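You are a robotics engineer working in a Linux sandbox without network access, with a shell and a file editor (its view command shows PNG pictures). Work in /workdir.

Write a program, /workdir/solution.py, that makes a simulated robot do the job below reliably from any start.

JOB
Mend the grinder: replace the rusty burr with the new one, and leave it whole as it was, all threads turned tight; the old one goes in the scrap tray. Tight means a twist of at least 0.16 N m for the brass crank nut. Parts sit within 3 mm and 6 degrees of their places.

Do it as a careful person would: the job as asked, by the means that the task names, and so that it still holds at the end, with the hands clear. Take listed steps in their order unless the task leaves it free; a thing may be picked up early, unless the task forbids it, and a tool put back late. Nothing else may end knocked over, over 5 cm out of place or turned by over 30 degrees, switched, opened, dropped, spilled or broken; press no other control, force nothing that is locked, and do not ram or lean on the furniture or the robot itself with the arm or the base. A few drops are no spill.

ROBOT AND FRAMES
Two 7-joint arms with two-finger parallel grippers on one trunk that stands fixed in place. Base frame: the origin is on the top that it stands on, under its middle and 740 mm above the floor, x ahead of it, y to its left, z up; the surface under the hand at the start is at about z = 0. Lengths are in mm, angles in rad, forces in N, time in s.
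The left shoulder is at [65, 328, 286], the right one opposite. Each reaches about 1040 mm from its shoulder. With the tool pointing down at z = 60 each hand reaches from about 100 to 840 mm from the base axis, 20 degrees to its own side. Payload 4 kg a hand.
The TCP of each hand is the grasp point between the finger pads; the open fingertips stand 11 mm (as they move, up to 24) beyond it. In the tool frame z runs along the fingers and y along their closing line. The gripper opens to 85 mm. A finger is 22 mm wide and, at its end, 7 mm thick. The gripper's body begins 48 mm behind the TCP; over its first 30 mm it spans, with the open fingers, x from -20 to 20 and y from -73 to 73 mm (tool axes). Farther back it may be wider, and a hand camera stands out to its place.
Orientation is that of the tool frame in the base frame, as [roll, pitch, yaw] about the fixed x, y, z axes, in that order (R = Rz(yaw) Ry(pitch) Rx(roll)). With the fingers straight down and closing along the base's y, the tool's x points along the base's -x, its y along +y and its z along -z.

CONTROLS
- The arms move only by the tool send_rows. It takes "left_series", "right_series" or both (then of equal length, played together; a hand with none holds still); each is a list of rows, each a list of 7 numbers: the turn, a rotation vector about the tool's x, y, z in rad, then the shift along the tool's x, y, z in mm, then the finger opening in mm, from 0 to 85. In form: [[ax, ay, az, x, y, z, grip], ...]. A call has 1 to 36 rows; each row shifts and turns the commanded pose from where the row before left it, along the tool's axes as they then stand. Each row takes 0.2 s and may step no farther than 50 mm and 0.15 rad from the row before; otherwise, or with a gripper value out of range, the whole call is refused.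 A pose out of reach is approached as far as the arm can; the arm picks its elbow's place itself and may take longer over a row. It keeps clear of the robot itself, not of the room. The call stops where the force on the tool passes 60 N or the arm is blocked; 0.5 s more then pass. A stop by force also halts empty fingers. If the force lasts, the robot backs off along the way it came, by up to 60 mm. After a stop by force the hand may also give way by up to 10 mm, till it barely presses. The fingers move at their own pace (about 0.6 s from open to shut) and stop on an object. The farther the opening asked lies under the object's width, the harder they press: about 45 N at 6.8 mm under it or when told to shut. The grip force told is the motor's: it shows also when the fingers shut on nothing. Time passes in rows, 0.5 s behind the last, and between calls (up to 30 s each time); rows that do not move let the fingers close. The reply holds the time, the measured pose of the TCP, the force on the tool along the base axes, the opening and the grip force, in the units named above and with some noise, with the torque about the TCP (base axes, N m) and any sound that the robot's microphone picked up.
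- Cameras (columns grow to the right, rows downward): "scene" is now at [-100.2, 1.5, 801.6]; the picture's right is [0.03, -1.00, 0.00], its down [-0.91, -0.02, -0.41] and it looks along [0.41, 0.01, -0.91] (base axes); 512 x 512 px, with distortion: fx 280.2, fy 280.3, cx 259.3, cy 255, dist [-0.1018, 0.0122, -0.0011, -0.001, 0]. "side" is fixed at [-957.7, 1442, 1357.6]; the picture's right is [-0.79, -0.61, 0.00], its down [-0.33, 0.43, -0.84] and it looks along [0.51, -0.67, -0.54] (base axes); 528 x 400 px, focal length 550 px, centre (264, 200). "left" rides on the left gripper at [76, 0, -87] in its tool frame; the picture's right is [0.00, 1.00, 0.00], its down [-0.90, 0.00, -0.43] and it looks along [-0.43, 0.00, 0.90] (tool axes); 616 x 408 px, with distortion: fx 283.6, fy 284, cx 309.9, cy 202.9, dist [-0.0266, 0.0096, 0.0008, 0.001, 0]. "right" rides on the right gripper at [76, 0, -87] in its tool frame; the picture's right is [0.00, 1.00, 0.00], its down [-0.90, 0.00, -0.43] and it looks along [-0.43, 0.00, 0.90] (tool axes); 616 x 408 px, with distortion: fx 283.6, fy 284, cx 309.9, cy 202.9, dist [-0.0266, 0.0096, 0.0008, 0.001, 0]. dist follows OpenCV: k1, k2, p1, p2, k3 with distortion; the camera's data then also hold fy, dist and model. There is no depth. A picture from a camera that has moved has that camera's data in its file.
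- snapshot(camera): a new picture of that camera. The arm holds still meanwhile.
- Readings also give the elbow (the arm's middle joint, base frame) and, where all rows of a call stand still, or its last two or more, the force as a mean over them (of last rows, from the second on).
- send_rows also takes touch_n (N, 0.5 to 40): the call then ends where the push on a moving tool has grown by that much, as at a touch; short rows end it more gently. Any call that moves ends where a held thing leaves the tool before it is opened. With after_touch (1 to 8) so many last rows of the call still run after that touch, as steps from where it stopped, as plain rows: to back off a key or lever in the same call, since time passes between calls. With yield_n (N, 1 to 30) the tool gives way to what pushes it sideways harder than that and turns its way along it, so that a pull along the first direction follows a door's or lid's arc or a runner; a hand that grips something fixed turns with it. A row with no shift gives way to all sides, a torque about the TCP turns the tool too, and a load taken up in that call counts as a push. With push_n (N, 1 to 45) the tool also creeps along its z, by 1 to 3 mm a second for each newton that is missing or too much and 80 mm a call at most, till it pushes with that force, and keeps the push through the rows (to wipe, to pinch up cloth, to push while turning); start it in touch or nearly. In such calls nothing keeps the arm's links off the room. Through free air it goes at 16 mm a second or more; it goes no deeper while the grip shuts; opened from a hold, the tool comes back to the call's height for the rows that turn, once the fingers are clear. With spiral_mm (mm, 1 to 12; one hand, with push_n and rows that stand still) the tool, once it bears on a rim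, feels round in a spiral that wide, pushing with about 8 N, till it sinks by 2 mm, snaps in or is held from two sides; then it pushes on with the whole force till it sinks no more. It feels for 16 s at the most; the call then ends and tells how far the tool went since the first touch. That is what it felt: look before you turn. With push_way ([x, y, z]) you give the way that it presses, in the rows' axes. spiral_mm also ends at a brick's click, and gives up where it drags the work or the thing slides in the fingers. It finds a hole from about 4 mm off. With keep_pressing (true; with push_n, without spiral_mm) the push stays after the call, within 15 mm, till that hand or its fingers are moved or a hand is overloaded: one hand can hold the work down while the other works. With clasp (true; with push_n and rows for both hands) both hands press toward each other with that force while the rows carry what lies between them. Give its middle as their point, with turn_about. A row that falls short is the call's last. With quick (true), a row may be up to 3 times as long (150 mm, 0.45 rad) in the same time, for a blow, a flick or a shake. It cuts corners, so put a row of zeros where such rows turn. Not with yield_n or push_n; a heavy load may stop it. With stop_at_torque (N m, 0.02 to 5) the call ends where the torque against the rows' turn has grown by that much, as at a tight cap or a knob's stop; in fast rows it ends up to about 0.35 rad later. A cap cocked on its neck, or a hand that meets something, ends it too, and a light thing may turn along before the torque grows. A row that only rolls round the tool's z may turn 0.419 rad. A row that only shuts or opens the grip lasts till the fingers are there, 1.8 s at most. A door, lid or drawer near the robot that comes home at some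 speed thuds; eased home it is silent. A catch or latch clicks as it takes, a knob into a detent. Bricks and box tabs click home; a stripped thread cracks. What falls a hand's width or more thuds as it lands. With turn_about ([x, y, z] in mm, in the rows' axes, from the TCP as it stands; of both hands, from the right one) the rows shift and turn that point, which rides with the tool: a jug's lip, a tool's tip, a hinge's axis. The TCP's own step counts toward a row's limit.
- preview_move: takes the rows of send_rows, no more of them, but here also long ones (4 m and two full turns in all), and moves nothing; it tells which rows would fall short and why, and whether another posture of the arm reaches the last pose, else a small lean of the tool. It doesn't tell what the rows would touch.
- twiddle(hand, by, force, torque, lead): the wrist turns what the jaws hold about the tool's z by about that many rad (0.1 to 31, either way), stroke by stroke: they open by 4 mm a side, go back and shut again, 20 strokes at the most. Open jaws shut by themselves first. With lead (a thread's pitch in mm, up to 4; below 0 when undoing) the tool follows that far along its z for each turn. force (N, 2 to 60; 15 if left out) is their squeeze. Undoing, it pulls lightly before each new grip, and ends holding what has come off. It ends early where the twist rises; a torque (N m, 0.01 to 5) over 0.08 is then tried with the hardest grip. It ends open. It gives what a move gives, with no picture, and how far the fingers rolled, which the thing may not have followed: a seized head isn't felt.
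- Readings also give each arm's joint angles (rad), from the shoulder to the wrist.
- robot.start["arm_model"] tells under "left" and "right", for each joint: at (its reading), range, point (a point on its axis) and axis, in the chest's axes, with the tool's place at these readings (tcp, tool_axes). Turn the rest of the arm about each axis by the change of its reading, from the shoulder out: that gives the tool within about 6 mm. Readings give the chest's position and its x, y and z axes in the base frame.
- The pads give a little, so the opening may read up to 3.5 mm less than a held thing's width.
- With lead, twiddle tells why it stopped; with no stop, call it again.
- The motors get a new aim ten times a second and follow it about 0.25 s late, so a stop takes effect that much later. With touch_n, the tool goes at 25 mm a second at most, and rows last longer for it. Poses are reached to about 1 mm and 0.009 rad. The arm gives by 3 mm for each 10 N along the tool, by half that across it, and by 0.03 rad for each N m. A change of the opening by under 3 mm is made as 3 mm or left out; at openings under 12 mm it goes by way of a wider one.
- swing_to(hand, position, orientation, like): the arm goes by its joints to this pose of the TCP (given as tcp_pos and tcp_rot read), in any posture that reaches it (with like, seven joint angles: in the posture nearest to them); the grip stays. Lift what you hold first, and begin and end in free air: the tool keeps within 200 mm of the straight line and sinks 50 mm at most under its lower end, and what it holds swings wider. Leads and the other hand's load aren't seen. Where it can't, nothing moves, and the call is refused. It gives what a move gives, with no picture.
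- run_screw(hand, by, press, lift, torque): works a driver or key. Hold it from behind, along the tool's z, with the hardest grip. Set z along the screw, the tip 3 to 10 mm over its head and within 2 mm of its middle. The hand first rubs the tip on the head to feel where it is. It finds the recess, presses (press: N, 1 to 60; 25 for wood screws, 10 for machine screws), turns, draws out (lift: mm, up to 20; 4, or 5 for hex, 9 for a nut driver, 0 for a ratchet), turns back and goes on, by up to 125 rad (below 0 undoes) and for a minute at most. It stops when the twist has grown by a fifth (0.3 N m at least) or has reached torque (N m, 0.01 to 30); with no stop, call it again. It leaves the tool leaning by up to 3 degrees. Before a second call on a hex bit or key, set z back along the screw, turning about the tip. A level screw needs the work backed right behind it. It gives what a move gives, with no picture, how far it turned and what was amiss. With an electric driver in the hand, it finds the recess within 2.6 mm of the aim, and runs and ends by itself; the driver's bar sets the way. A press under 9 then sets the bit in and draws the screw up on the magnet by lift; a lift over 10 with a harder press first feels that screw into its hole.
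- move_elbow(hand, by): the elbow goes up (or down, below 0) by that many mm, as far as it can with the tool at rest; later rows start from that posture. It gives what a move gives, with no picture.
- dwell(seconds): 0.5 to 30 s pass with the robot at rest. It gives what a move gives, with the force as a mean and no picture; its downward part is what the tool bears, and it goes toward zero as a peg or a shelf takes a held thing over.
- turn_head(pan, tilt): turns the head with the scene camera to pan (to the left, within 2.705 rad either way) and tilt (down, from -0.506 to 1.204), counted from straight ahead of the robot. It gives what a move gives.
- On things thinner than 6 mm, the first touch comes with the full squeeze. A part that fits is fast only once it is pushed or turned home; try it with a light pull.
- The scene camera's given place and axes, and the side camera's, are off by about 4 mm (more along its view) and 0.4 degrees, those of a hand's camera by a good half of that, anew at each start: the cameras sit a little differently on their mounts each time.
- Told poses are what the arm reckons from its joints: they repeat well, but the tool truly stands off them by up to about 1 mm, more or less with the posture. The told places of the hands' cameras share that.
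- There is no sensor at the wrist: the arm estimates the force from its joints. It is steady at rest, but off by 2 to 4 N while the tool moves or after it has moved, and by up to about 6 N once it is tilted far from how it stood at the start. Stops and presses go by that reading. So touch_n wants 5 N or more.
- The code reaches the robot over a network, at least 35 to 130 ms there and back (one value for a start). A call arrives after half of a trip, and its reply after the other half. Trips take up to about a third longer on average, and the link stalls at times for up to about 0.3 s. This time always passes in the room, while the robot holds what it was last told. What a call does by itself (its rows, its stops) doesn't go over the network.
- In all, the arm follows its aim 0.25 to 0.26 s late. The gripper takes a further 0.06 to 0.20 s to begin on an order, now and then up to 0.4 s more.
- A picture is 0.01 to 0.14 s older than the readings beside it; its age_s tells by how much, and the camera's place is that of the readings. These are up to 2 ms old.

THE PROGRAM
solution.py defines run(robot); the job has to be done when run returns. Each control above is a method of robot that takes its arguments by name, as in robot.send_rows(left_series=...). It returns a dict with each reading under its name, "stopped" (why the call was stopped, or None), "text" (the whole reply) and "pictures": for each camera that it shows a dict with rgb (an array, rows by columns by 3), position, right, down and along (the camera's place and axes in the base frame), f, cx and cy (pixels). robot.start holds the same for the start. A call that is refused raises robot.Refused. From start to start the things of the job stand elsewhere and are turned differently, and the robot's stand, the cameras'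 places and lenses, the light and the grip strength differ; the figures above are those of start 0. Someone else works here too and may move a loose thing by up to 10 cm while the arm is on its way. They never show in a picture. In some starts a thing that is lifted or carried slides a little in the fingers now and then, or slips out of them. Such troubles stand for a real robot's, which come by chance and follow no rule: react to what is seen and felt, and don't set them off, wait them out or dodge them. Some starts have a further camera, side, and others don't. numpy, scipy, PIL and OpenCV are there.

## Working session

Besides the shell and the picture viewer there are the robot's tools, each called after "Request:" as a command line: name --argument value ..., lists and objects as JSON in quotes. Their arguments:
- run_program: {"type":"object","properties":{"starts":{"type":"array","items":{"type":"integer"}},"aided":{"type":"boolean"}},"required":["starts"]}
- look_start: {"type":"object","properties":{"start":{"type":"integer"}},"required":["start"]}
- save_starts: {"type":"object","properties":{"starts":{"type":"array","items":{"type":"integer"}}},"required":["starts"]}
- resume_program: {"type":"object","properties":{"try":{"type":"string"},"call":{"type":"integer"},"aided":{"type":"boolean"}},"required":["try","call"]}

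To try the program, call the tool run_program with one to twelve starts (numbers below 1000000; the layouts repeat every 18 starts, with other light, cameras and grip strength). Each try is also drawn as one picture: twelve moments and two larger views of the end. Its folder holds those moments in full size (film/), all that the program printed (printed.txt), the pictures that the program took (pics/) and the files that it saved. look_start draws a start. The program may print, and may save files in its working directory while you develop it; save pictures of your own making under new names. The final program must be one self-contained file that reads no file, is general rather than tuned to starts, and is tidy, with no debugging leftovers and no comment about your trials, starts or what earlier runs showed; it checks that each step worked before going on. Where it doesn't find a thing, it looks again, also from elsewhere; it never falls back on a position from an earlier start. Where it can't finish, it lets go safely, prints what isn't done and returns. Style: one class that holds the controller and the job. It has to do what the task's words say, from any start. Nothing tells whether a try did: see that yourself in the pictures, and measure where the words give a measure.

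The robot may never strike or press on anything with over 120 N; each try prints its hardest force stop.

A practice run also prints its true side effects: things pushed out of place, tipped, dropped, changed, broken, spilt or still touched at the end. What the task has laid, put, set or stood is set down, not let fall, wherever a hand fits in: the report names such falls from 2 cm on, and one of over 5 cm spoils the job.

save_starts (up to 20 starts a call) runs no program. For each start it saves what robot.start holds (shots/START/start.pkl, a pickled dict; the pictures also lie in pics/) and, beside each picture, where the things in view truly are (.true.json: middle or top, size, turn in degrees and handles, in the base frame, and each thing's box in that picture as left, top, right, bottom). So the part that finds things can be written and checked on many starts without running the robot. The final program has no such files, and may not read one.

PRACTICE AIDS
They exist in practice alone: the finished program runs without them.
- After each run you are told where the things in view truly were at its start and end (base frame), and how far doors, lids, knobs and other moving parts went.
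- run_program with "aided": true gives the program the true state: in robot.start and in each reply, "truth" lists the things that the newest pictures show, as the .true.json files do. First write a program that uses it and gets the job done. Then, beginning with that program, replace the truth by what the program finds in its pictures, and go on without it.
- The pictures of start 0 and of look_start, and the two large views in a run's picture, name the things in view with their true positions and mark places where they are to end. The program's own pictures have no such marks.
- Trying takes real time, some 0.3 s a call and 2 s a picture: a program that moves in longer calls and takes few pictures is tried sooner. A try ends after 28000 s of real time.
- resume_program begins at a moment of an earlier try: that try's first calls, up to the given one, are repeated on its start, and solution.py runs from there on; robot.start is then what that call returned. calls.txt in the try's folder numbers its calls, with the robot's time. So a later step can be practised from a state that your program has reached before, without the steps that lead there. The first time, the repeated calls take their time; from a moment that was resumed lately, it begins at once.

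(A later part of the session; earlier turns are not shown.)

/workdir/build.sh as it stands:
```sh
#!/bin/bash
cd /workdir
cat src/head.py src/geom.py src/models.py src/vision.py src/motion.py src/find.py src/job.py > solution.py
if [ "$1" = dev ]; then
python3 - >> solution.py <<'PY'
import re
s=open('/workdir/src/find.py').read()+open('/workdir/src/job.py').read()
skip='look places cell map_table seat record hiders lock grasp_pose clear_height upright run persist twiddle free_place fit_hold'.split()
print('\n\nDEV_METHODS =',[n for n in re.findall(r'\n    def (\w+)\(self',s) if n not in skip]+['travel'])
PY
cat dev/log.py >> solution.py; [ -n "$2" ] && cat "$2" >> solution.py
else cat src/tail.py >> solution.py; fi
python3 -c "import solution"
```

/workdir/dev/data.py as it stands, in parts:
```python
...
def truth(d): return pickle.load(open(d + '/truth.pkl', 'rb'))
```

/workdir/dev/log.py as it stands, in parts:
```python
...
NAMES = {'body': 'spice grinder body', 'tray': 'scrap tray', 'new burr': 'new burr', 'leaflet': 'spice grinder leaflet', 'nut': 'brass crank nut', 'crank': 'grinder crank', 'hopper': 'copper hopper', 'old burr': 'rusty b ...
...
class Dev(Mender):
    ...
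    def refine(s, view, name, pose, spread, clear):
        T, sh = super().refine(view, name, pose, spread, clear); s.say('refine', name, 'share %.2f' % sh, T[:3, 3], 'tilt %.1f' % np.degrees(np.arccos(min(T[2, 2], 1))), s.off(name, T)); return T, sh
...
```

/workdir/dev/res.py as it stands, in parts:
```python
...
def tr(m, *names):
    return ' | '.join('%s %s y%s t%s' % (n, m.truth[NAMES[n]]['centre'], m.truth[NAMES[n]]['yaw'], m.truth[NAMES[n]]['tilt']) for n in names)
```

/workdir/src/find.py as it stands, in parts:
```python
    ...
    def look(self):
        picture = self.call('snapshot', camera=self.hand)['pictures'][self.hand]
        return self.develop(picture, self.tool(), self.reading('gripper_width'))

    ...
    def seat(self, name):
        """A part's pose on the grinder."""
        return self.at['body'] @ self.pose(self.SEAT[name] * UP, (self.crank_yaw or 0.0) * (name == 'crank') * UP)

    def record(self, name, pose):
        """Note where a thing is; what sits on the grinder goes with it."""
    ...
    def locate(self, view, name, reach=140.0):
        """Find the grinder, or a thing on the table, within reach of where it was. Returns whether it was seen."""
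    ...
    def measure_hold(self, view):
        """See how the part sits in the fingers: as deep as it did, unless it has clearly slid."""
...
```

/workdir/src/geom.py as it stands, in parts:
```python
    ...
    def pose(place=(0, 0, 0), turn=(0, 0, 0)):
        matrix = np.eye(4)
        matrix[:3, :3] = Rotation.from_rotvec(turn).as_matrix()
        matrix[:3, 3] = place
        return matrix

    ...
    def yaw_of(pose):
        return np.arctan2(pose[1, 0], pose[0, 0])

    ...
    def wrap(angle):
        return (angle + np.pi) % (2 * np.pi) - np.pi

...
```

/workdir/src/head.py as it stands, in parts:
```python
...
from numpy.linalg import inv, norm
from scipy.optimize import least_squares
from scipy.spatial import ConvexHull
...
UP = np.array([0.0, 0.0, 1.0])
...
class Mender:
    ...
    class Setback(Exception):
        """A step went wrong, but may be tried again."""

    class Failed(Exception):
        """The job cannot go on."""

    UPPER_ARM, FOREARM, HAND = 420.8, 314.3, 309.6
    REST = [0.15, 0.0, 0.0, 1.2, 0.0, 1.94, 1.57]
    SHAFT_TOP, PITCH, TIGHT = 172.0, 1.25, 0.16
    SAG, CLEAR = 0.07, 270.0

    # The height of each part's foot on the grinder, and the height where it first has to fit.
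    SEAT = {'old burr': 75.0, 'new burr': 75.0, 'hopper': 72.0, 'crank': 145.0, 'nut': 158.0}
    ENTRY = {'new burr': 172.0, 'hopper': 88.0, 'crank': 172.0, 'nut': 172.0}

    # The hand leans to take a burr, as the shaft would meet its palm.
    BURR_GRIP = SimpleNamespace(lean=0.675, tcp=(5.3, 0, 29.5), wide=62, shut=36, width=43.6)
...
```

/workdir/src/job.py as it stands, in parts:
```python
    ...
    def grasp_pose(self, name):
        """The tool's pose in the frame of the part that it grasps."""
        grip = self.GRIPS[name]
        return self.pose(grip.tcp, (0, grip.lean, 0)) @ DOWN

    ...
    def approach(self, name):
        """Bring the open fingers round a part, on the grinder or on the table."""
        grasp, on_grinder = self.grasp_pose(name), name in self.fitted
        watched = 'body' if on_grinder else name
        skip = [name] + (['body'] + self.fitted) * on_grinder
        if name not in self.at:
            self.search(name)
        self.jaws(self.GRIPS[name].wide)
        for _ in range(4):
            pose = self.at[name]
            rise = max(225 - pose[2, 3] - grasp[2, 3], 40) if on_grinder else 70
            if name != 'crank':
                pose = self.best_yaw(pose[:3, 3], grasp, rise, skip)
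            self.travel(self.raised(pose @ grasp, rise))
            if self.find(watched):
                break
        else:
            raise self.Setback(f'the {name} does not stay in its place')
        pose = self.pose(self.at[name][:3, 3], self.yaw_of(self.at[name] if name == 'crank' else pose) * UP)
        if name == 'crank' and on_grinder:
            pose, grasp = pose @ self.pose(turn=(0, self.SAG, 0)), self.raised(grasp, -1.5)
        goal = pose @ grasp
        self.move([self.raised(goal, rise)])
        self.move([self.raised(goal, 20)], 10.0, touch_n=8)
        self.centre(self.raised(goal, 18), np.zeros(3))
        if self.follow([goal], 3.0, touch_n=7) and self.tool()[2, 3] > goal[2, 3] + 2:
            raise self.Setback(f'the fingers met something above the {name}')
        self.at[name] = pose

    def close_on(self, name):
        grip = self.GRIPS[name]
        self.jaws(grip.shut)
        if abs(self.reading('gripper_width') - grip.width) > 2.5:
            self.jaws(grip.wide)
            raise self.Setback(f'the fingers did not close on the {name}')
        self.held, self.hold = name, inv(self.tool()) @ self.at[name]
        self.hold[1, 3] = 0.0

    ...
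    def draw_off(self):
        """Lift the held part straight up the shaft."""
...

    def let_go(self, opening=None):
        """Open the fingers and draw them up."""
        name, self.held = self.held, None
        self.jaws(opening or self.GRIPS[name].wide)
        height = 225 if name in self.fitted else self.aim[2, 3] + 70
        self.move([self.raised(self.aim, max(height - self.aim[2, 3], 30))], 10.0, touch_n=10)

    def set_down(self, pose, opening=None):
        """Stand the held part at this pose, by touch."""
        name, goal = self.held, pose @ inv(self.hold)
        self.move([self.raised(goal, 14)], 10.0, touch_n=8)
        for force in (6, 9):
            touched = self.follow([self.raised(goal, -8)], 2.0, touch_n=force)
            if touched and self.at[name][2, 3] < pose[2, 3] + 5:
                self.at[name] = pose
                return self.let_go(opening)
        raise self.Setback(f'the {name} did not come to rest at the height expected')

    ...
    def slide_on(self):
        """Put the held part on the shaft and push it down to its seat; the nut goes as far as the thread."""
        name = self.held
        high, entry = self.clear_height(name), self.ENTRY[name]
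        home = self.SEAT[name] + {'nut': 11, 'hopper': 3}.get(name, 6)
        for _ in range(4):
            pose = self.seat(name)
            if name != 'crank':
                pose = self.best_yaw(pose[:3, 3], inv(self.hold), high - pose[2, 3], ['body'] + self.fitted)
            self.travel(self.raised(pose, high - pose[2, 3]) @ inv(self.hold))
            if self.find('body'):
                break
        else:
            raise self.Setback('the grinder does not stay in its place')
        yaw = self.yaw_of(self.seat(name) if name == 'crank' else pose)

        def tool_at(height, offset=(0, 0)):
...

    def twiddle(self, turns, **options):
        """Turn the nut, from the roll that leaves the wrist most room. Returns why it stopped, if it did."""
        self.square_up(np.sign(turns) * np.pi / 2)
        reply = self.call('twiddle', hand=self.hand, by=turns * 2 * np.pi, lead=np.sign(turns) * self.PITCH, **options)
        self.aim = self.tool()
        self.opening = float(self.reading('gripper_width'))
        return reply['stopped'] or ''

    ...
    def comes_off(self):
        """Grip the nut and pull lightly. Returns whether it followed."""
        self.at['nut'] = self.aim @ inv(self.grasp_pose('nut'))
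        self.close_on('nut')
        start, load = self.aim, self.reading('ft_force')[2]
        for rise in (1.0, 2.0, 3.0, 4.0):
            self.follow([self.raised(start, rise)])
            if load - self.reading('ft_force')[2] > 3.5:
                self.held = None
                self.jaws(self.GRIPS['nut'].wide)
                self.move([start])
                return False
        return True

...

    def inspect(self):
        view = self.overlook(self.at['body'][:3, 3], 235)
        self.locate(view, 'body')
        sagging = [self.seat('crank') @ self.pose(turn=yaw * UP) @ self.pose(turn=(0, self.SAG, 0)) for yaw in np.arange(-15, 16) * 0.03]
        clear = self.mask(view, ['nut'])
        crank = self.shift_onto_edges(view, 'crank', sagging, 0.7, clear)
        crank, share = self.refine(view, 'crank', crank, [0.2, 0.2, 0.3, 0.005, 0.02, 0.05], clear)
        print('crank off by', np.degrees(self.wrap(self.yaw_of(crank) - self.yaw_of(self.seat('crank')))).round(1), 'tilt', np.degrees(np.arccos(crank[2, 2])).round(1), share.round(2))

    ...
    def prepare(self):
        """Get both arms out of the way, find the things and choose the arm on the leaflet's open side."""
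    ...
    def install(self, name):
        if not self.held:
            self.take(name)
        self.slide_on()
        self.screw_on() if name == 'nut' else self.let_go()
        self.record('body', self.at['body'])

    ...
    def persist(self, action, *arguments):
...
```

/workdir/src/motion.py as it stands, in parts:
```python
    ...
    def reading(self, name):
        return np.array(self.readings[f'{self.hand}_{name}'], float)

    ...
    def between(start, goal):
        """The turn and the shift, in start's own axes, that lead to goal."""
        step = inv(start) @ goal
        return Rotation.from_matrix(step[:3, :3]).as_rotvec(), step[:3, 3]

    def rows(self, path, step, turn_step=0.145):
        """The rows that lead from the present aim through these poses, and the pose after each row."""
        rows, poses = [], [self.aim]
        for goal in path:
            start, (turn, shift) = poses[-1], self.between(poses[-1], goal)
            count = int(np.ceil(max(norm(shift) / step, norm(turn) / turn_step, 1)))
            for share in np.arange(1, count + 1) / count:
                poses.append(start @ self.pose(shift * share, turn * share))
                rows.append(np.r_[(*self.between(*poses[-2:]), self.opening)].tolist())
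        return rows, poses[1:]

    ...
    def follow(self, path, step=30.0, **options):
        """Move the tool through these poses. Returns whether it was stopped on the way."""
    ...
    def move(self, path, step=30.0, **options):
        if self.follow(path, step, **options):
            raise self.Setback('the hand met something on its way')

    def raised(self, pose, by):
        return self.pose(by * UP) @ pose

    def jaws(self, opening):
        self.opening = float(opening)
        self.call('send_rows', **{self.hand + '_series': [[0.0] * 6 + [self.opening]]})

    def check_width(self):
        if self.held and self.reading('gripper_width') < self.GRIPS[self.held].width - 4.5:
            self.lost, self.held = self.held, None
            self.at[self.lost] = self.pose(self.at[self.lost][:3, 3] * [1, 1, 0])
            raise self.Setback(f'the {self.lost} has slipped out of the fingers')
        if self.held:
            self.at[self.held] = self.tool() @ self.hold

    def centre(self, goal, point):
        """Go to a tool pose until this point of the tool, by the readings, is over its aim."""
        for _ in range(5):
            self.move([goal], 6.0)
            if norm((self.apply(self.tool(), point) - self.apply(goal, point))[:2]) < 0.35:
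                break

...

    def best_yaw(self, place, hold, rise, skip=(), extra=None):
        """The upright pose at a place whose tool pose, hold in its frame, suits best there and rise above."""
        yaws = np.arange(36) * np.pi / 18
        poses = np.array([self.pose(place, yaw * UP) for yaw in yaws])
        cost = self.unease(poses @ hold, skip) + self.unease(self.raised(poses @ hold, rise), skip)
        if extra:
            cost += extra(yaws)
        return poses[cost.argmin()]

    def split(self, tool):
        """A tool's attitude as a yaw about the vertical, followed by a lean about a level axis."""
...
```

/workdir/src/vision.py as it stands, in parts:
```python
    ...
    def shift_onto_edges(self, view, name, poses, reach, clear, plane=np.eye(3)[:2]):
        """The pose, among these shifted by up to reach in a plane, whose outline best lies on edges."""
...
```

```bash
cd /workdir && cp -r src src_bak1 && python3 - <<'E'
import re
p='src/motion.py'; s=open(p).read()
s=s.replace("""            count = int(np.ceil(max(norm(shift) / step, norm(turn) / turn_step, 1)))
""","""            rolling = norm([*shift, *turn[:2]]) < 1e-7
            count = int(np.ceil(max(norm(shift) / step, norm(turn) / max(turn_step, 0.41 * rolling), 1)))
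""")
s=s.replace("rows.append(np.r_[(*self.between(*poses[-2:]), self.opening)].tolist())","rows.append(np.r_[(*self.between(*poses[-2:]), self.opening)].round(6).tolist())")
s=s.replace("""    def best_yaw(self, place, hold, rise, skip=(), extra=None):
        \"\"\"The upright pose at a place whose tool pose, hold in its frame, suits best there and rise above.\"\"\"""","""    def best_yaw(self, place, hold, rise, skip=(), extra=None, swing=0.0):
        \"\"\"The upright pose at a place whose tool pose, hold in its frame, suits best there and rise above.

        extra gives a further cost for each yaw; swing is the room wanted for turning to either side.
        \"\"\"""")
s=s.replace("""        return poses[cost.argmin()]

    def split""","""        return poses[maximum_filter1d(cost, 1 + 2 * round(swing / yaws[1]), mode='wrap').argmin()]

    def split""")
open(p,'w').write(s)
p='src/head.py'; s=open(p).read()
s=s.replace("from scipy.optimize","from scipy.ndimage import maximum_filter1d\nfrom scipy.optimize")
s=s.replace("SHAFT_TOP, PITCH, TIGHT = 172.0, 1.25, 0.16","SHAFT_TOP, PITCH, TURNS, TIGHT = 172.0, 1.25, 6.0, 0.16")
open(p,'w').write(s)
p='src/job.py'; s=open(p).read()
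a=s.index("    def twiddle(self"); b=s.index("    def inspect(self")
s=s[:a]+'''    def roll(self, angle, press=0.0):
        """Push the hand ahead by press, and roll it about its own axis; an angle above zero tightens."""
        start = self.aim @ self.pose(press * UP)
        self.move([start @ self.pose(turn=share * angle * UP) for share in (0, 0.5, 1)])

    def regrip(self, middle, lead, turns):
        """Open the fingers and roll them to a yaw, lead from the middle one, round the nut that is turns off its seat."""
        self.held = None
        self.jaws(38)
        self.roll(self.wrap(self.split(self.aim)[0] - middle) - lead)
        self.at['nut'] = self.pose(self.seat('nut')[:3, 3] + turns * self.PITCH * UP, (middle + lead) * UP)
        self.move([self.at['nut'] @ self.grasp_pose('nut')])

    def comes_off(self):
        """Pull lightly at the held nut. Returns whether it followed."""
        start, load = self.aim, self.reading('ft_force')[2]
        for rise in (1.0, 2.0, 3.0, 4.0):
            self.follow([self.raised(start, rise)])
            if load - self.reading('ft_force')[2] > 3.5:
                self.move([start])
                return False
        return True

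    def unscrew(self):
        """Turn the nut, half a turn a stroke, until it has come off its thread and is held."""
        middle = self.split(self.aim)[0]
        for turns in np.arange(0, self.TURNS + 4, 0.5):
            self.regrip(middle, -np.pi / 2, min(turns, self.TURNS + 1))
            self.close_on('nut')
            self.roll(-np.pi)
            if turns >= self.TURNS and self.comes_off():
                return
        raise self.Setback('the nut does not come off')

    def twist(self):
        """Turn the nut on with a firm grip, and return the twist that it bore.

        The torque reading varies with the joint angles, so the same turn with open jaws is taken off.
        """
        start, means = self.aim, []
        for opening in (self.opening, self.GRIPS['nut'].shut):
            self.move([start])
            self.jaws(opening)
            torques = []
            for turn in np.arange(2, 7) * 0.03:
                self.follow([start @ self.pose(turn=turn * UP)])
                torques.append(self.reading('torque')[2])
            means.append(np.mean(torques))
        return means[1] - means[0]

    def screw_on(self):
        """Turn the nut, which is held on the start of its thread, down until it is tight."""
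        middle = self.split(self.aim)[0]
        self.roll(np.pi / 2)
        for turns in np.arange(self.TURNS - 0.25, -4, -0.5):
            self.regrip(middle, np.pi / 2, max(turns, 0))
            self.close_on('nut', 27)
            self.roll(0.6 * np.pi if 0 < turns < 0.5 else np.pi, 1.0)
            if turns < 0.5:
                self.regrip(middle, 0.0, 0.0)
                if self.twist() >= self.TIGHT:
                    return self.let_go('nut')
        raise self.Setback('the nut does not become tight')

'''+s[b:]
s=s.replace("""    def close_on(self, name):
        grip = self.GRIPS[name]
        self.jaws(grip.shut)""","""    def close_on(self, name, opening=None):
        grip = self.GRIPS[name]
        self.jaws(opening or grip.shut)""")
s=s.replace("""    def let_go(self, opening=None):
        \"\"\"Open the fingers and draw them up.\"\"\"
        name, self.held = self.held, None""","""    def let_go(self, name, opening=None):
        \"\"\"Open the fingers and draw them up.\"\"\"
        self.held = None""")
s=s.replace("return self.let_go(opening)","return self.let_go(name, opening)").replace("else self.let_go()","else self.let_go(name)")
s=s.replace("pose = self.best_yaw(pose[:3, 3], grasp, rise, skip)","pose = self.best_yaw(pose[:3, 3], grasp, rise, skip, swing=np.pi / 2 * (name == 'nut' and on_grinder))")
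s=s.replace("pose = self.best_yaw(pose[:3, 3], inv(self.hold), high - pose[2, 3], ['body'] + self.fitted)","pose = self.best_yaw(pose[:3, 3], inv(self.hold), high - pose[2, 3], ['body'] + self.fitted,\n                                     swing=np.pi / 2 * (name == 'nut'))")
open(p,'w').write(s)
E
sed -i "s/persist twiddle free_place/persist roll regrip free_place/" build.sh
cat > /tmp/x2.py <<'E'


def tr(m, *names):
    return ' | '.join('%s %s y%s t%s' % (n, m.truth[NAMES[n]]['centre'], m.truth[NAMES[n]]['yaw'], m.truth[NAMES[n]]['tilt']) for n in names).replace('.0', '')


def run(robot):
    m = Dev(robot)
    out = open('exp.txt', 'w', buffering=1)
    def st(tag, *n): print(tag, m.reading('tcp_pos'), 'w', m.reading('gripper_width'), 'F', m.reading('ft_force'), tr(m, *(n or ['crank'])), file=out)
    def see():
        view = m.look(); m.locate(view, 'body'); clear = view.clear
        sag = [m.seat('crank') @ m.pose(turn=yaw * UP) @ m.pose(turn=(0, t, 0)) for yaw in np.arange(-3, 4) * 0.03 for t in (0.02, 0.07, 0.12)]
        c = m.shift_onto_edges(view, 'crank', sag, 0.7, clear)
        c, sh = m.refine(view, 'crank', c, [0.5, 0.5, 0.3, 0.01, 0.05, 0.05], clear)
        print('   seen', m.n, (inv(m.seat('crank')) @ c)[:3, 3], np.degrees(m.between(m.seat('crank'), c)[0]), round(sh, 2), tr(m, 'crank', 'body'), file=out)
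        return c
    m.prepare(); m.persist(m.calibrate)
    m.approach('nut')
    middle = m.split(m.aim)[0]
    m.close_on('nut'); start = m.aim; st('pull 0', 'nut', 'body')
    for rise in (1, 2, 3, 4, 5, 3, 0):
        m.follow([m.raised(start, rise)]); st('pull %d' % rise, 'nut', 'body')
    m.unscrew(); st('off', 'nut', 'body'); m.draw_off(); st('up', 'nut', 'body'); m.measure_hold(m.look())
    m.persist(m.remove, 'nut')
    m.approach('crank'); m.move([m.raised(m.aim, 55)]); c = see()
    variants = [(1.0, 0, 0), (1.5, 0.03, 0), (2.0, 0, 1.5), (0.7, 0.03, 0), (1.0, 0, 1.5), (2.0, 0, 0)]
    rng = np.random.default_rng(int(abs(m.at['body'][0, 3])))
    for k in rng.permutation(6):
        off, pre, more = variants[k]
        g = c @ m.raised(m.grasp_pose('crank'), -1.5)
        m.move([m.raised(g, 20)]); m.follow([g], 3.0, touch_n=7); m.at['crank'] = c; m.close_on('crank'); m.draw_off()
        m.measure_hold(m.look())
        yaw = m.yaw_of(m.seat('crank'))
        def tool_at(h, o=0.0, t=0.0): return m.pose(m.at['body'][:3, 3] + h * UP, yaw * UP) @ m.pose((o, 0, 0), (0, t, 0)) @ inv(m.hold)
        for o in (0, -0.8, 0.8):
            m.move([tool_at(180, o)], 8.0); m.centre(tool_at(175, o), m.hold[:3, 3])
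            stopped = m.follow([tool_at(160, o)], 3.0, touch_n=6)
            if m.at['crank'][2, 3] < 166: break
            st('stuck')
        m.follow([tool_at(152, off, pre), tool_at(140, off, pre)], 3.0, touch_n=6); st('down')
        if m.at['crank'][2, 3] > 151: m.follow([tool_at(140, off, pre)], 3.0, touch_n=6); st('down2')
        if more: m.follow([m.raised(m.aim, -more)]); st('more')
        m.held = None; m.jaws(34); st('RELEASED %s' % (variants[k],))
        m.move([m.raised(m.aim, 55)]); m.fitted.append('crank'); c = see()
    m.record('body', m.at['body'])
    m.persist(m.install, 'nut'); m.inspect(); st('end', 'crank', 'nut', 'body')
E
./build.sh dev /tmp/x2.py && echo ok
```

```text
ok
```

Request:
run_program --starts '[0,2,3,5,7,9,10,12,14,15]' --aided true

```text
start 0: the program crashed; ended at 55 s after 39 calls; force stops 0; side effects: none; picture: runs/025_start0/film.png
truly, at the start (base frame, mm): spice grinder body middle [184.0, 84.0, 86.0], turned -66.0 degrees; new burr middle [249.0, 229.0, 11.0], turned -115.0 degrees; copper hopper middle [184.0, 84.0, 105.0], turned -66.0 degrees; grinder crank middle [199.0, 49.0, 162.0], turned -66.0 degrees; brass crank nut middle [184.0, 84.0, 166.0], turned -66.0 degrees; rusty burr middle [184.0, 84.0, 86.0], turned -66.0 degrees; scrap tray top [251.0, -134.0, 4.0], turned -89.0 degrees; spice grinder leaflet middle [588.0, -113.0, 133.0], turned -78.0 degrees; scrap tray middle [251.0, -134.0, 11.0], turned -89.0 degrees
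truly, at the end (base frame, mm): spice grinder body middle [184.0, 85.0, 86.0], turned -67.0 degrees; new burr middle [249.0, 229.0, 11.0], turned -115.0 degrees; copper hopper middle [184.0, 85.0, 105.0], turned -67.0 degrees; grinder crank middle [199.0, 50.0, 162.0], turned -67.0 degrees; brass crank nut middle [184.0, 85.0, 166.0], turned -67.0 degrees; rusty burr middle [184.0, 85.0, 86.0], turned -67.0 degrees; scrap tray top [251.0, -134.0, 4.0], turned -89.0 degrees; scrap tray middle [251.0, -134.0, 11.0], turned -89.0 degrees
Traceback (most recent call last):
  File "solution.py", line 1232, in run
    m.unscrew(); st('off', 'nut', 'body'); m.draw_off(); st('up', 'nut', 'body'); m.measure_hold(m.look())
    ~~~~~~~~~^^
  File "solution.py", line 1192, in method
    r = inner(s, *a, **k)
  File "solution.py", line 1025, in unscrew
    self.regrip(middle, -np.pi / 2, min(turns, self.TURNS + 1))
    ~~~~~~~~~~~^^^^^^^^^^^^^^^^^^^^^^^^^^^^^^^^^^^^^^^^^^^^^^^^
  File "solution.py", line 1007, in regrip
    self.roll(self.wrap(self.split(self.aim)[0] - middle) - lead)
    ~~~~~~~~~^^^^^^^^^^^^^^^^^^^^^^^^^^^^^^^^^^^^^^^^^^^^^^^^^^^^
  File "solution.py", line 1001, in roll
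    self.move([start @ self.pose(turn=share * angle * UP) for share in (0, 0.5, 1)])
    ~~~~~~~~~^^^^^^^^^^^^^^^^^^^^^^^^^^^^^^^^^^^^^^^^^^^^^^^^^^^^^^^^^^^^^^^^^^^^^^^
  File "solution.py", line 463, in move
    if self.follow(path, step, **options):
       ~~~~~~~~~~~^^^^^^^^^^^^^^^^^^^^^^^
  File "solution.py", line 459, in follow
    raise self.Setback('the arm fell short of its aim')
<run_path>.Mender.Setback: the arm fell short of its aim

start 2: the program crashed; ended at 57 s after 43 calls; force stops 0; side effects: none; picture: runs/025_start2/film.png
truly, at the start (base frame, mm): spice grinder body middle [561.0, -195.0, 86.0], turned 0.0 degrees; new burr middle [605.0, 6.0, 11.0], turned 63.0 degrees; copper hopper middle [561.0, -195.0, 105.0], turned 0.0 degrees; grinder crank middle [600.0, -195.0, 162.0], turned 0.0 degrees; brass crank nut middle [561.0, -195.0, 166.0], turned 0.0 degrees; rusty burr middle [561.0, -195.0, 86.0], turned 0.0 degrees; scrap tray top [750.0, -151.0, 4.0], turned -27.0 degrees
truly, at the end (base frame, mm): spice grinder body middle [561.0, -194.0, 86.0], turned 0.0 degrees; new burr middle [605.0, 6.0, 11.0], turned 63.0 degrees; copper hopper middle [561.0, -194.0, 105.0], turned 0.0 degrees; grinder crank middle [599.0, -194.0, 162.0], turned 0.0 degrees; brass crank nut middle [561.0, -194.0, 166.0], turned 0.0 degrees; rusty burr middle [561.0, -194.0, 86.0], turned 0.0 degrees; scrap tray top [750.0, -151.0, 4.0], turned -27.0 degrees; scrap tray middle [750.0, -151.0, 11.0], turned -27.0 degrees
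Traceback (most recent call last):
  File "solution.py", line 1232, in run
    m.unscrew(); st('off', 'nut', 'body'); m.draw_off(); st('up', 'nut', 'body'); m.measure_hold(m.look())
    ~~~~~~~~~^^
  File "solution.py", line 1192, in method
    r = inner(s, *a, **k)
  File "solution.py", line 1025, in unscrew
    self.regrip(middle, -np.pi / 2, min(turns, self.TURNS + 1))
    ~~~~~~~~~~~^^^^^^^^^^^^^^^^^^^^^^^^^^^^^^^^^^^^^^^^^^^^^^^^
  File "solution.py", line 1007, in regrip
    self.roll(self.wrap(self.split(self.aim)[0] - middle) - lead)
    ~~~~~~~~~^^^^^^^^^^^^^^^^^^^^^^^^^^^^^^^^^^^^^^^^^^^^^^^^^^^^
  File "solution.py", line 1001, in roll
    self.move([start @ self.pose(turn=share * angle * UP) for share in (0, 0.5, 1)])
    ~~~~~~~~~^^^^^^^^^^^^^^^^^^^^^^^^^^^^^^^^^^^^^^^^^^^^^^^^^^^^^^^^^^^^^^^^^^^^^^^
  File "solution.py", line 463, in move
    if self.follow(path, step, **options):
       ~~~~~~~~~~~^^^^^^^^^^^^^^^^^^^^^^^
  File "solution.py", line 459, in follow
    raise self.Setback('the arm fell short of its aim')
<run_path>.Mender.Setback: the arm fell short of its aim

start 3: the program crashed; ended at 57 s after 39 calls; force stops 0; side effects: none; picture: runs/025_start3/film.png
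truly, at the start (base frame, mm): spice grinder body middle [422.0, -109.0, 86.0], turned -13.0 degrees; new burr middle [212.0, -30.0, 11.0], turned 146.0 degrees; copper hopper middle [422.0, -109.0, 105.0], turned -13.0 degrees; grinder crank middle [459.0, -117.0, 162.0], turned -13.0 degrees; brass crank nut middle [422.0, -109.0, 166.0], turned -13.0 degrees; rusty burr middle [422.0, -109.0, 86.0], turned -13.0 degrees; scrap tray top [604.0, -63.0, 4.0], turned 24.0 degrees; scrap tray middle [604.0, -63.0, 11.0], turned 24.0 degrees
truly, at the end (base frame, mm): spice grinder body middle [422.0, -109.0, 86.0], turned -13.0 degrees; new burr middle [212.0, -30.0, 11.0], turned 146.0 degrees; copper hopper middle [422.0, -109.0, 105.0], turned -13.0 degrees; grinder crank middle [459.0, -117.0, 162.0], turned -13.0 degrees; brass crank nut middle [422.0, -109.0, 166.0], turned -13.0 degrees; rusty burr middle [422.0, -109.0, 86.0], turned -13.0 degrees; scrap tray top [604.0, -63.0, 4.0], turned 24.0 degrees; scrap tray middle [604.0, -63.0, 11.0], turned 24.0 degrees
Traceback (most recent call last):
  File "solution.py", line 1232, in run
    m.unscrew(); st('off', 'nut', 'body'); m.draw_off(); st('up', 'nut', 'body'); m.measure_hold(m.look())
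    ~~~~~~~~~^^
  File "solution.py", line 1192, in method
    r = inner(s, *a, **k)
  File "solution.py", line 1025, in unscrew
    self.regrip(middle, -np.pi / 2, min(turns, self.TURNS + 1))
    ~~~~~~~~~~~^^^^^^^^^^^^^^^^^^^^^^^^^^^^^^^^^^^^^^^^^^^^^^^^
  File "solution.py", line 1007, in regrip
    self.roll(self.wrap(self.split(self.aim)[0] - middle) - lead)
    ~~~~~~~~~^^^^^^^^^^^^^^^^^^^^^^^^^^^^^^^^^^^^^^^^^^^^^^^^^^^^
  File "solution.py", line 1001, in roll
    self.move([start @ self.pose(turn=share * angle * UP) for share in (0, 0.5, 1)])
    ~~~~~~~~~^^^^^^^^^^^^^^^^^^^^^^^^^^^^^^^^^^^^^^^^^^^^^^^^^^^^^^^^^^^^^^^^^^^^^^^
  File "solution.py", line 463, in move
    if self.follow(path, step, **options):
       ~~~~~~~~~~~^^^^^^^^^^^^^^^^^^^^^^^
  File "solution.py", line 459, in follow
    raise self.Setback('the arm fell short of its aim')
<run_path>.Mender.Setback: the arm fell short of its aim

start 5: the program crashed; ended at 56 s after 41 calls; force stops 0; side effects: none; picture: runs/025_start5/film.png
truly, at the start (base frame, mm): spice grinder body middle [628.0, -125.0, 86.0], turned 13.0 degrees; new burr middle [695.0, 25.0, 11.0], turned 155.0 degrees; copper hopper middle [628.0, -125.0, 105.0], turned 13.0 degrees; grinder crank middle [665.0, -116.0, 162.0], turned 13.0 degrees; brass crank nut middle [628.0, -125.0, 166.0], turned 13.0 degrees; scrap tray top [807.0, -100.0, 4.0], turned 11.0 degrees
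truly, at the end (base frame, mm): spice grinder body middle [628.0, -125.0, 86.0], turned 13.0 degrees; new burr middle [695.0, 25.0, 11.0], turned 155.0 degrees; copper hopper middle [628.0, -125.0, 105.0], turned 13.0 degrees; grinder crank middle [665.0, -117.0, 162.0], turned 13.0 degrees; brass crank nut middle [628.0, -125.0, 166.0], turned 13.0 degrees; rusty burr middle [628.0, -125.0, 86.0], turned 13.0 degrees; scrap tray top [807.0, -100.0, 4.0], turned 11.0 degrees; scrap tray middle [807.0, -100.0, 11.0], turned 11.0 degrees; spice grinder leaflet middle [773.0, 287.0, 133.0], turned 3.0 degrees
Traceback (most recent call last):
  File "solution.py", line 1232, in run
    m.unscrew(); st('off', 'nut', 'body'); m.draw_off(); st('up', 'nut', 'body'); m.measure_hold(m.look())
    ~~~~~~~~~^^
  File "solution.py", line 1192, in method
    r = inner(s, *a, **k)
  File "solution.py", line 1025, in unscrew
    self.regrip(middle, -np.pi / 2, min(turns, self.TURNS + 1))
    ~~~~~~~~~~~^^^^^^^^^^^^^^^^^^^^^^^^^^^^^^^^^^^^^^^^^^^^^^^^
  File "solution.py", line 1007, in regrip
    self.roll(self.wrap(self.split(self.aim)[0] - middle) - lead)
    ~~~~~~~~~^^^^^^^^^^^^^^^^^^^^^^^^^^^^^^^^^^^^^^^^^^^^^^^^^^^^
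  File "solution.py", line 1001, in roll
    self.move([start @ self.pose(turn=share * angle * UP) for share in (0, 0.5, 1)])
    ~~~~~~~~~^^^^^^^^^^^^^^^^^^^^^^^^^^^^^^^^^^^^^^^^^^^^^^^^^^^^^^^^^^^^^^^^^^^^^^^
  File "solution.py", line 463, in move
    if self.follow(path, step, **options):
       ~~~~~~~~~~~^^^^^^^^^^^^^^^^^^^^^^^
  File "solution.py", line 459, in follow
    raise self.Setback('the arm fell short of its aim')
<run_path>.Mender.Setback: the arm fell short of its aim

start 7: the program ran to its end; ended at 590 s after 374 calls; force stops 0; side effects: none; picture: runs/025_start7/film.png
truly, at the start (base frame, mm): spice grinder body middle [449.0, -68.0, 86.0], turned 1.0 degrees; new burr middle [608.0, 46.0, 11.0], turned 41.0 degrees; copper hopper middle [449.0, -68.0, 105.0], turned 1.0 degrees; grinder crank middle [487.0, -67.0, 162.0], turned 1.0 degrees; brass crank nut middle [449.0, -68.0, 166.0], turned 1.0 degrees; rusty burr middle [449.0, -68.0, 86.0], turned 1.0 degrees; scrap tray top [677.0, -192.0, 4.0], turned 39.0 degrees; scrap tray middle [677.0, -192.0, 11.0], turned 39.0 degrees
truly, at the end (base frame, mm): spice grinder body middle [449.0, -68.0, 86.0], turned 1.0 degrees; new burr middle [608.0, 46.0, 11.0], turned 41.0 degrees; copper hopper middle [450.0, -68.0, 105.0], turned 1.0 degrees; grinder crank middle [487.0, -67.0, 162.0], turned 1.0 degrees; brass crank nut middle [449.0, -68.0, 166.0], turned -49.0 degrees; rusty burr middle [450.0, -68.0, 86.0], turned 1.0 degrees; scrap tray top [677.0, -192.0, 4.0], turned 39.0 degrees; scrap tray middle [677.0, -192.0, 11.0], turned 39.0 degrees
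crank off by -0.5 tilt 4.3 0.88

start 9: the program crashed; ended at 54 s after 39 calls; force stops 0; side effects: none; picture: runs/025_start9/film.png
truly, at the start (base frame, mm): spice grinder body middle [581.0, -185.0, 86.0], turned 45.0 degrees; new burr middle [406.0, 41.0, 11.0], turned 175.0 degrees; copper hopper middle [581.0, -185.0, 105.0], turned 45.0 degrees; grinder crank middle [608.0, -158.0, 162.0], turned 45.0 degrees; brass crank nut middle [581.0, -185.0, 166.0], turned 45.0 degrees; scrap tray top [729.0, 1.0, 4.0], turned 4.0 degrees
truly, at the end (base frame, mm): spice grinder body middle [581.0, -186.0, 86.0], turned 44.0 degrees; new burr middle [406.0, 41.0, 11.0], turned 175.0 degrees; copper hopper middle [581.0, -186.0, 105.0], turned 44.0 degrees; grinder crank middle [608.0, -159.0, 162.0], turned 44.0 degrees; brass crank nut middle [581.0, -186.0, 166.0], turned 44.0 degrees; rusty burr middle [581.0, -186.0, 86.0], turned 44.0 degrees; scrap tray top [729.0, 1.0, 4.0], turned 4.0 degrees; scrap tray middle [729.0, 1.0, 11.0], turned 4.0 degrees
Traceback (most recent call last):
  File "solution.py", line 1232, in run
    m.unscrew(); st('off', 'nut', 'body'); m.draw_off(); st('up', 'nut', 'body'); m.measure_hold(m.look())
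    ~~~~~~~~~^^
  File "solution.py", line 1192, in method
    r = inner(s, *a, **k)
  File "solution.py", line 1025, in unscrew
    self.regrip(middle, -np.pi / 2, min(turns, self.TURNS + 1))
    ~~~~~~~~~~~^^^^^^^^^^^^^^^^^^^^^^^^^^^^^^^^^^^^^^^^^^^^^^^^
  File "solution.py", line 1007, in regrip
    self.roll(self.wrap(self.split(self.aim)[0] - middle) - lead)
    ~~~~~~~~~^^^^^^^^^^^^^^^^^^^^^^^^^^^^^^^^^^^^^^^^^^^^^^^^^^^^
  File "solution.py", line 1001, in roll
    self.move([start @ self.pose(turn=share * angle * UP) for share in (0, 0.5, 1)])
    ~~~~~~~~~^^^^^^^^^^^^^^^^^^^^^^^^^^^^^^^^^^^^^^^^^^^^^^^^^^^^^^^^^^^^^^^^^^^^^^^
  File "solution.py", line 463, in move
    if self.follow(path, step, **options):
       ~~~~~~~~~~~^^^^^^^^^^^^^^^^^^^^^^^
  File "solution.py", line 459, in follow
    raise self.Setback('the arm fell short of its aim')
<run_path>.Mender.Setback: the arm fell short of its aim

start 10: the program crashed; ended at 53 s after 39 calls; force stops 0; side effects: none; picture: runs/025_start10/film.png
truly, at the start (base frame, mm): spice grinder body middle [694.0, -185.0, 86.0], turned -12.0 degrees; new burr middle [532.0, -42.0, 11.0], turned -3.0 degrees; copper hopper middle [694.0, -185.0, 105.0], turned -12.0 degrees; grinder crank middle [731.0, -193.0, 162.0], turned -12.0 degrees; brass crank nut middle [694.0, -185.0, 166.0], turned -12.0 degrees; scrap tray top [915.0, -80.0, 4.0], turned -22.0 degrees
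truly, at the end (base frame, mm): spice grinder body middle [694.0, -185.0, 86.0], turned -11.0 degrees; new burr middle [532.0, -42.0, 11.0], turned -3.0 degrees; copper hopper middle [694.0, -185.0, 105.0], turned -11.0 degrees; grinder crank middle [731.0, -193.0, 162.0], turned -11.0 degrees; brass crank nut middle [694.0, -185.0, 166.0], turned -11.0 degrees; rusty burr middle [694.0, -185.0, 86.0], turned -11.0 degrees; scrap tray top [915.0, -80.0, 4.0], turned -22.0 degrees; scrap tray middle [915.0, -80.0, 11.0], turned -22.0 degrees; spice grinder leaflet middle [966.0, 141.0, 133.0], turned -7.0 degrees
Traceback (most recent call last):
  File "solution.py", line 1232, in run
    m.unscrew(); st('off', 'nut', 'body'); m.draw_off(); st('up', 'nut', 'body'); m.measure_hold(m.look())
    ~~~~~~~~~^^
  File "solution.py", line 1192, in method
    r = inner(s, *a, **k)
  File "solution.py", line 1025, in unscrew
    self.regrip(middle, -np.pi / 2, min(turns, self.TURNS + 1))
    ~~~~~~~~~~~^^^^^^^^^^^^^^^^^^^^^^^^^^^^^^^^^^^^^^^^^^^^^^^^
  File "solution.py", line 1007, in regrip
    self.roll(self.wrap(self.split(self.aim)[0] - middle) - lead)
    ~~~~~~~~~^^^^^^^^^^^^^^^^^^^^^^^^^^^^^^^^^^^^^^^^^^^^^^^^^^^^
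  File "solution.py", line 1001, in roll
    self.move([start @ self.pose(turn=share * angle * UP) for share in (0, 0.5, 1)])
    ~~~~~~~~~^^^^^^^^^^^^^^^^^^^^^^^^^^^^^^^^^^^^^^^^^^^^^^^^^^^^^^^^^^^^^^^^^^^^^^^
  File "solution.py", line 463, in move
    if self.follow(path, step, **options):
       ~~~~~~~~~~~^^^^^^^^^^^^^^^^^^^^^^^
  File "solution.py", line 459, in follow
    raise self.Setback('the arm fell short of its aim')
<run_path>.Mender.Setback: the arm fell short of its aim

start 12: the program crashed; ended at 52 s after 39 calls; force stops 0; side effects: none; picture: runs/025_start12/film.png
truly, at the start (base frame, mm): spice grinder body middle [562.0, -32.0, 86.0], turned 58.0 degrees; new burr middle [413.0, 87.0, 11.0], turned 80.0 degrees; copper hopper middle [562.0, -32.0, 105.0], turned 58.0 degrees; grinder crank middle [582.0, 0.0, 162.0], turned 58.0 degrees; brass crank nut middle [562.0, -32.0, 166.0], turned 58.0 degrees; rusty burr middle [562.0, -32.0, 86.0], turned 58.0 degrees; scrap tray top [803.0, -92.0, 4.0], turned 35.0 degrees
truly, at the end (base frame, mm): spice grinder body middle [562.0, -32.0, 86.0], turned 58.0 degrees; new burr middle [413.0, 87.0, 11.0], turned 80.0 degrees; copper hopper middle [562.0, -32.0, 105.0], turned 58.0 degrees; grinder crank middle [582.0, 0.0, 162.0], turned 58.0 degrees; brass crank nut middle [562.0, -32.0, 166.0], turned 58.0 degrees; rusty burr middle [562.0, -32.0, 86.0], turned 58.0 degrees; scrap tray top [803.0, -92.0, 4.0], turned 35.0 degrees; scrap tray middle [803.0, -92.0, 11.0], turned 35.0 degrees; spice grinder leaflet middle [830.0, 241.0, 133.0], turned 6.0 degrees
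Traceback (most recent call last):
  File "solution.py", line 1232, in run
    m.unscrew(); st('off', 'nut', 'body'); m.draw_off(); st('up', 'nut', 'body'); m.measure_hold(m.look())
    ~~~~~~~~~^^
  File "solution.py", line 1192, in method
    r = inner(s, *a, **k)
  File "solution.py", line 1025, in unscrew
    self.regrip(middle, -np.pi / 2, min(turns, self.TURNS + 1))
    ~~~~~~~~~~~^^^^^^^^^^^^^^^^^^^^^^^^^^^^^^^^^^^^^^^^^^^^^^^^
  File "solution.py", line 1007, in regrip
    self.roll(self.wrap(self.split(self.aim)[0] - middle) - lead)
    ~~~~~~~~~^^^^^^^^^^^^^^^^^^^^^^^^^^^^^^^^^^^^^^^^^^^^^^^^^^^^
  File "solution.py", line 1001, in roll
    self.move([start @ self.pose(turn=share * angle * UP) for share in (0, 0.5, 1)])
    ~~~~~~~~~^^^^^^^^^^^^^^^^^^^^^^^^^^^^^^^^^^^^^^^^^^^^^^^^^^^^^^^^^^^^^^^^^^^^^^^
  File "solution.py", line 463, in move
    if self.follow(path, step, **options):
       ~~~~~~~~~~~^^^^^^^^^^^^^^^^^^^^^^^
  File "solution.py", line 459, in follow
    raise self.Setback('the arm fell short of its aim')
<run_path>.Mender.Setback: the arm fell short of its aim

start 14: the program crashed; ended at 59 s after 43 calls; force stops 0; side effects: none; picture: runs/025_start14/film.png
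truly, at the start (base frame, mm): spice grinder body middle [245.0, 66.0, 86.0], turned -65.0 degrees; new burr middle [162.0, 206.0, 11.0], turned 7.0 degrees; copper hopper middle [245.0, 66.0, 105.0], turned -65.0 degrees; grinder crank middle [261.0, 31.0, 162.0], turned -65.0 degrees; brass crank nut middle [245.0, 66.0, 166.0], turned -65.0 degrees; rusty burr middle [245.0, 66.0, 86.0], turned -65.0 degrees; scrap tray top [313.0, -183.0, 4.0], turned -93.0 degrees; spice grinder leaflet middle [565.0, -216.0, 133.0], turned -89.0 degrees; scrap tray middle [313.0, -183.0, 11.0], turned -93.0 degrees
truly, at the end (base frame, mm): spice grinder body middle [248.0, 67.0, 86.0], turned -65.0 degrees; new burr middle [162.0, 206.0, 11.0], turned 7.0 degrees; copper hopper middle [248.0, 67.0, 105.0], turned -65.0 degrees; grinder crank middle [264.0, 32.0, 162.0], turned -65.0 degrees; brass crank nut middle [248.0, 67.0, 166.0], turned -65.0 degrees; rusty burr middle [248.0, 67.0, 86.0], turned -65.0 degrees; scrap tray top [313.0, -183.0, 4.0], turned -93.0 degrees; scrap tray middle [313.0, -183.0, 11.0], turned -93.0 degrees; spice grinder leaflet middle [565.0, -216.0, 133.0], turned -89.0 degrees
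Traceback (most recent call last):
  File "solution.py", line 1232, in run
    m.unscrew(); st('off', 'nut', 'body'); m.draw_off(); st('up', 'nut', 'body'); m.measure_hold(m.look())
    ~~~~~~~~~^^
  File "solution.py", line 1192, in method
    r = inner(s, *a, **k)
  File "solution.py", line 1025, in unscrew
    self.regrip(middle, -np.pi / 2, min(turns, self.TURNS + 1))
    ~~~~~~~~~~~^^^^^^^^^^^^^^^^^^^^^^^^^^^^^^^^^^^^^^^^^^^^^^^^
  File "solution.py", line 1007, in regrip
    self.roll(self.wrap(self.split(self.aim)[0] - middle) - lead)
    ~~~~~~~~~^^^^^^^^^^^^^^^^^^^^^^^^^^^^^^^^^^^^^^^^^^^^^^^^^^^^
  File "solution.py", line 1001, in roll
    self.move([start @ self.pose(turn=share * angle * UP) for share in (0, 0.5, 1)])
    ~~~~~~~~~^^^^^^^^^^^^^^^^^^^^^^^^^^^^^^^^^^^^^^^^^^^^^^^^^^^^^^^^^^^^^^^^^^^^^^^
  File "solution.py", line 463, in move
    if self.follow(path, step, **options):
       ~~~~~~~~~~~^^^^^^^^^^^^^^^^^^^^^^^
  File "solution.py", line 459, in follow
    raise self.Setback('the arm fell short of its aim')
<run_path>.Mender.Setback: the arm fell short of its aim

start 15: the program crashed; ended at 59 s after 43 calls; force stops 0; side effects: none; picture: runs/025_start15/film.png
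truly, at the start (base frame, mm): spice grinder body middle [617.0, 143.0, 86.0], turned 172.0 degrees; new burr middle [730.0, -99.0, 11.0], turned -74.0 degrees; copper hopper middle [617.0, 143.0, 105.0], turned 172.0 degrees; grinder crank middle [579.0, 148.0, 162.0], turned 172.0 degrees; brass crank nut middle [617.0, 143.0, 166.0], turned 172.0 degrees; rusty burr middle [617.0, 143.0, 86.0], turned 172.0 degrees; scrap tray top [433.0, 102.0, 4.0], turned 145.0 degrees; spice grinder leaflet middle [428.0, -198.0, 133.0], turned -163.0 degrees; scrap tray middle [433.0, 102.0, 11.0], turned 145.0 degrees
truly, at the end (base frame, mm): spice grinder body middle [617.0, 142.0, 86.0], turned 173.0 degrees; new burr middle [730.0, -99.0, 11.0], turned -74.0 degrees; copper hopper middle [617.0, 142.0, 105.0], turned 173.0 degrees; grinder crank middle [579.0, 147.0, 162.0], turned 173.0 degrees; brass crank nut middle [617.0, 142.0, 166.0], turned 173.0 degrees; rusty burr middle [617.0, 142.0, 86.0], turned 173.0 degrees; scrap tray top [433.0, 102.0, 4.0], turned 145.0 degrees; scrap tray middle [433.0, 102.0, 11.0], turned 145.0 degrees; spice grinder leaflet middle [428.0, -198.0, 133.0], turned -163.0 degrees
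Traceback (most recent call last):
  File "solution.py", line 1232, in run
    m.unscrew(); st('off', 'nut', 'body'); m.draw_off(); st('up', 'nut', 'body'); m.measure_hold(m.look())
    ~~~~~~~~~^^
  File "solution.py", line 1192, in method
    r = inner(s, *a, **k)
  File "solution.py", line 1025, in unscrew
    self.regrip(middle, -np.pi / 2, min(turns, self.TURNS + 1))
    ~~~~~~~~~~~^^^^^^^^^^^^^^^^^^^^^^^^^^^^^^^^^^^^^^^^^^^^^^^^
  File "solution.py", line 1007, in regrip
    self.roll(self.wrap(self.split(self.aim)[0] - middle) - lead)
    ~~~~~~~~~^^^^^^^^^^^^^^^^^^^^^^^^^^^^^^^^^^^^^^^^^^^^^^^^^^^^
  File "solution.py", line 1001, in roll
    self.move([start @ self.pose(turn=share * angle * UP) for share in (0, 0.5, 1)])
    ~~~~~~~~~^^^^^^^^^^^^^^^^^^^^^^^^^^^^^^^^^^^^^^^^^^^^^^^^^^^^^^^^^^^^^^^^^^^^^^^
  File "solution.py", line 463, in move
    if self.follow(path, step, **options):
       ~~~~~~~~~~~^^^^^^^^^^^^^^^^^^^^^^^
  File "solution.py", line 459, in follow
    raise self.Setback('the arm fell short of its aim')
<run_path>.Mender.Setback: the arm fell short of its aim
```

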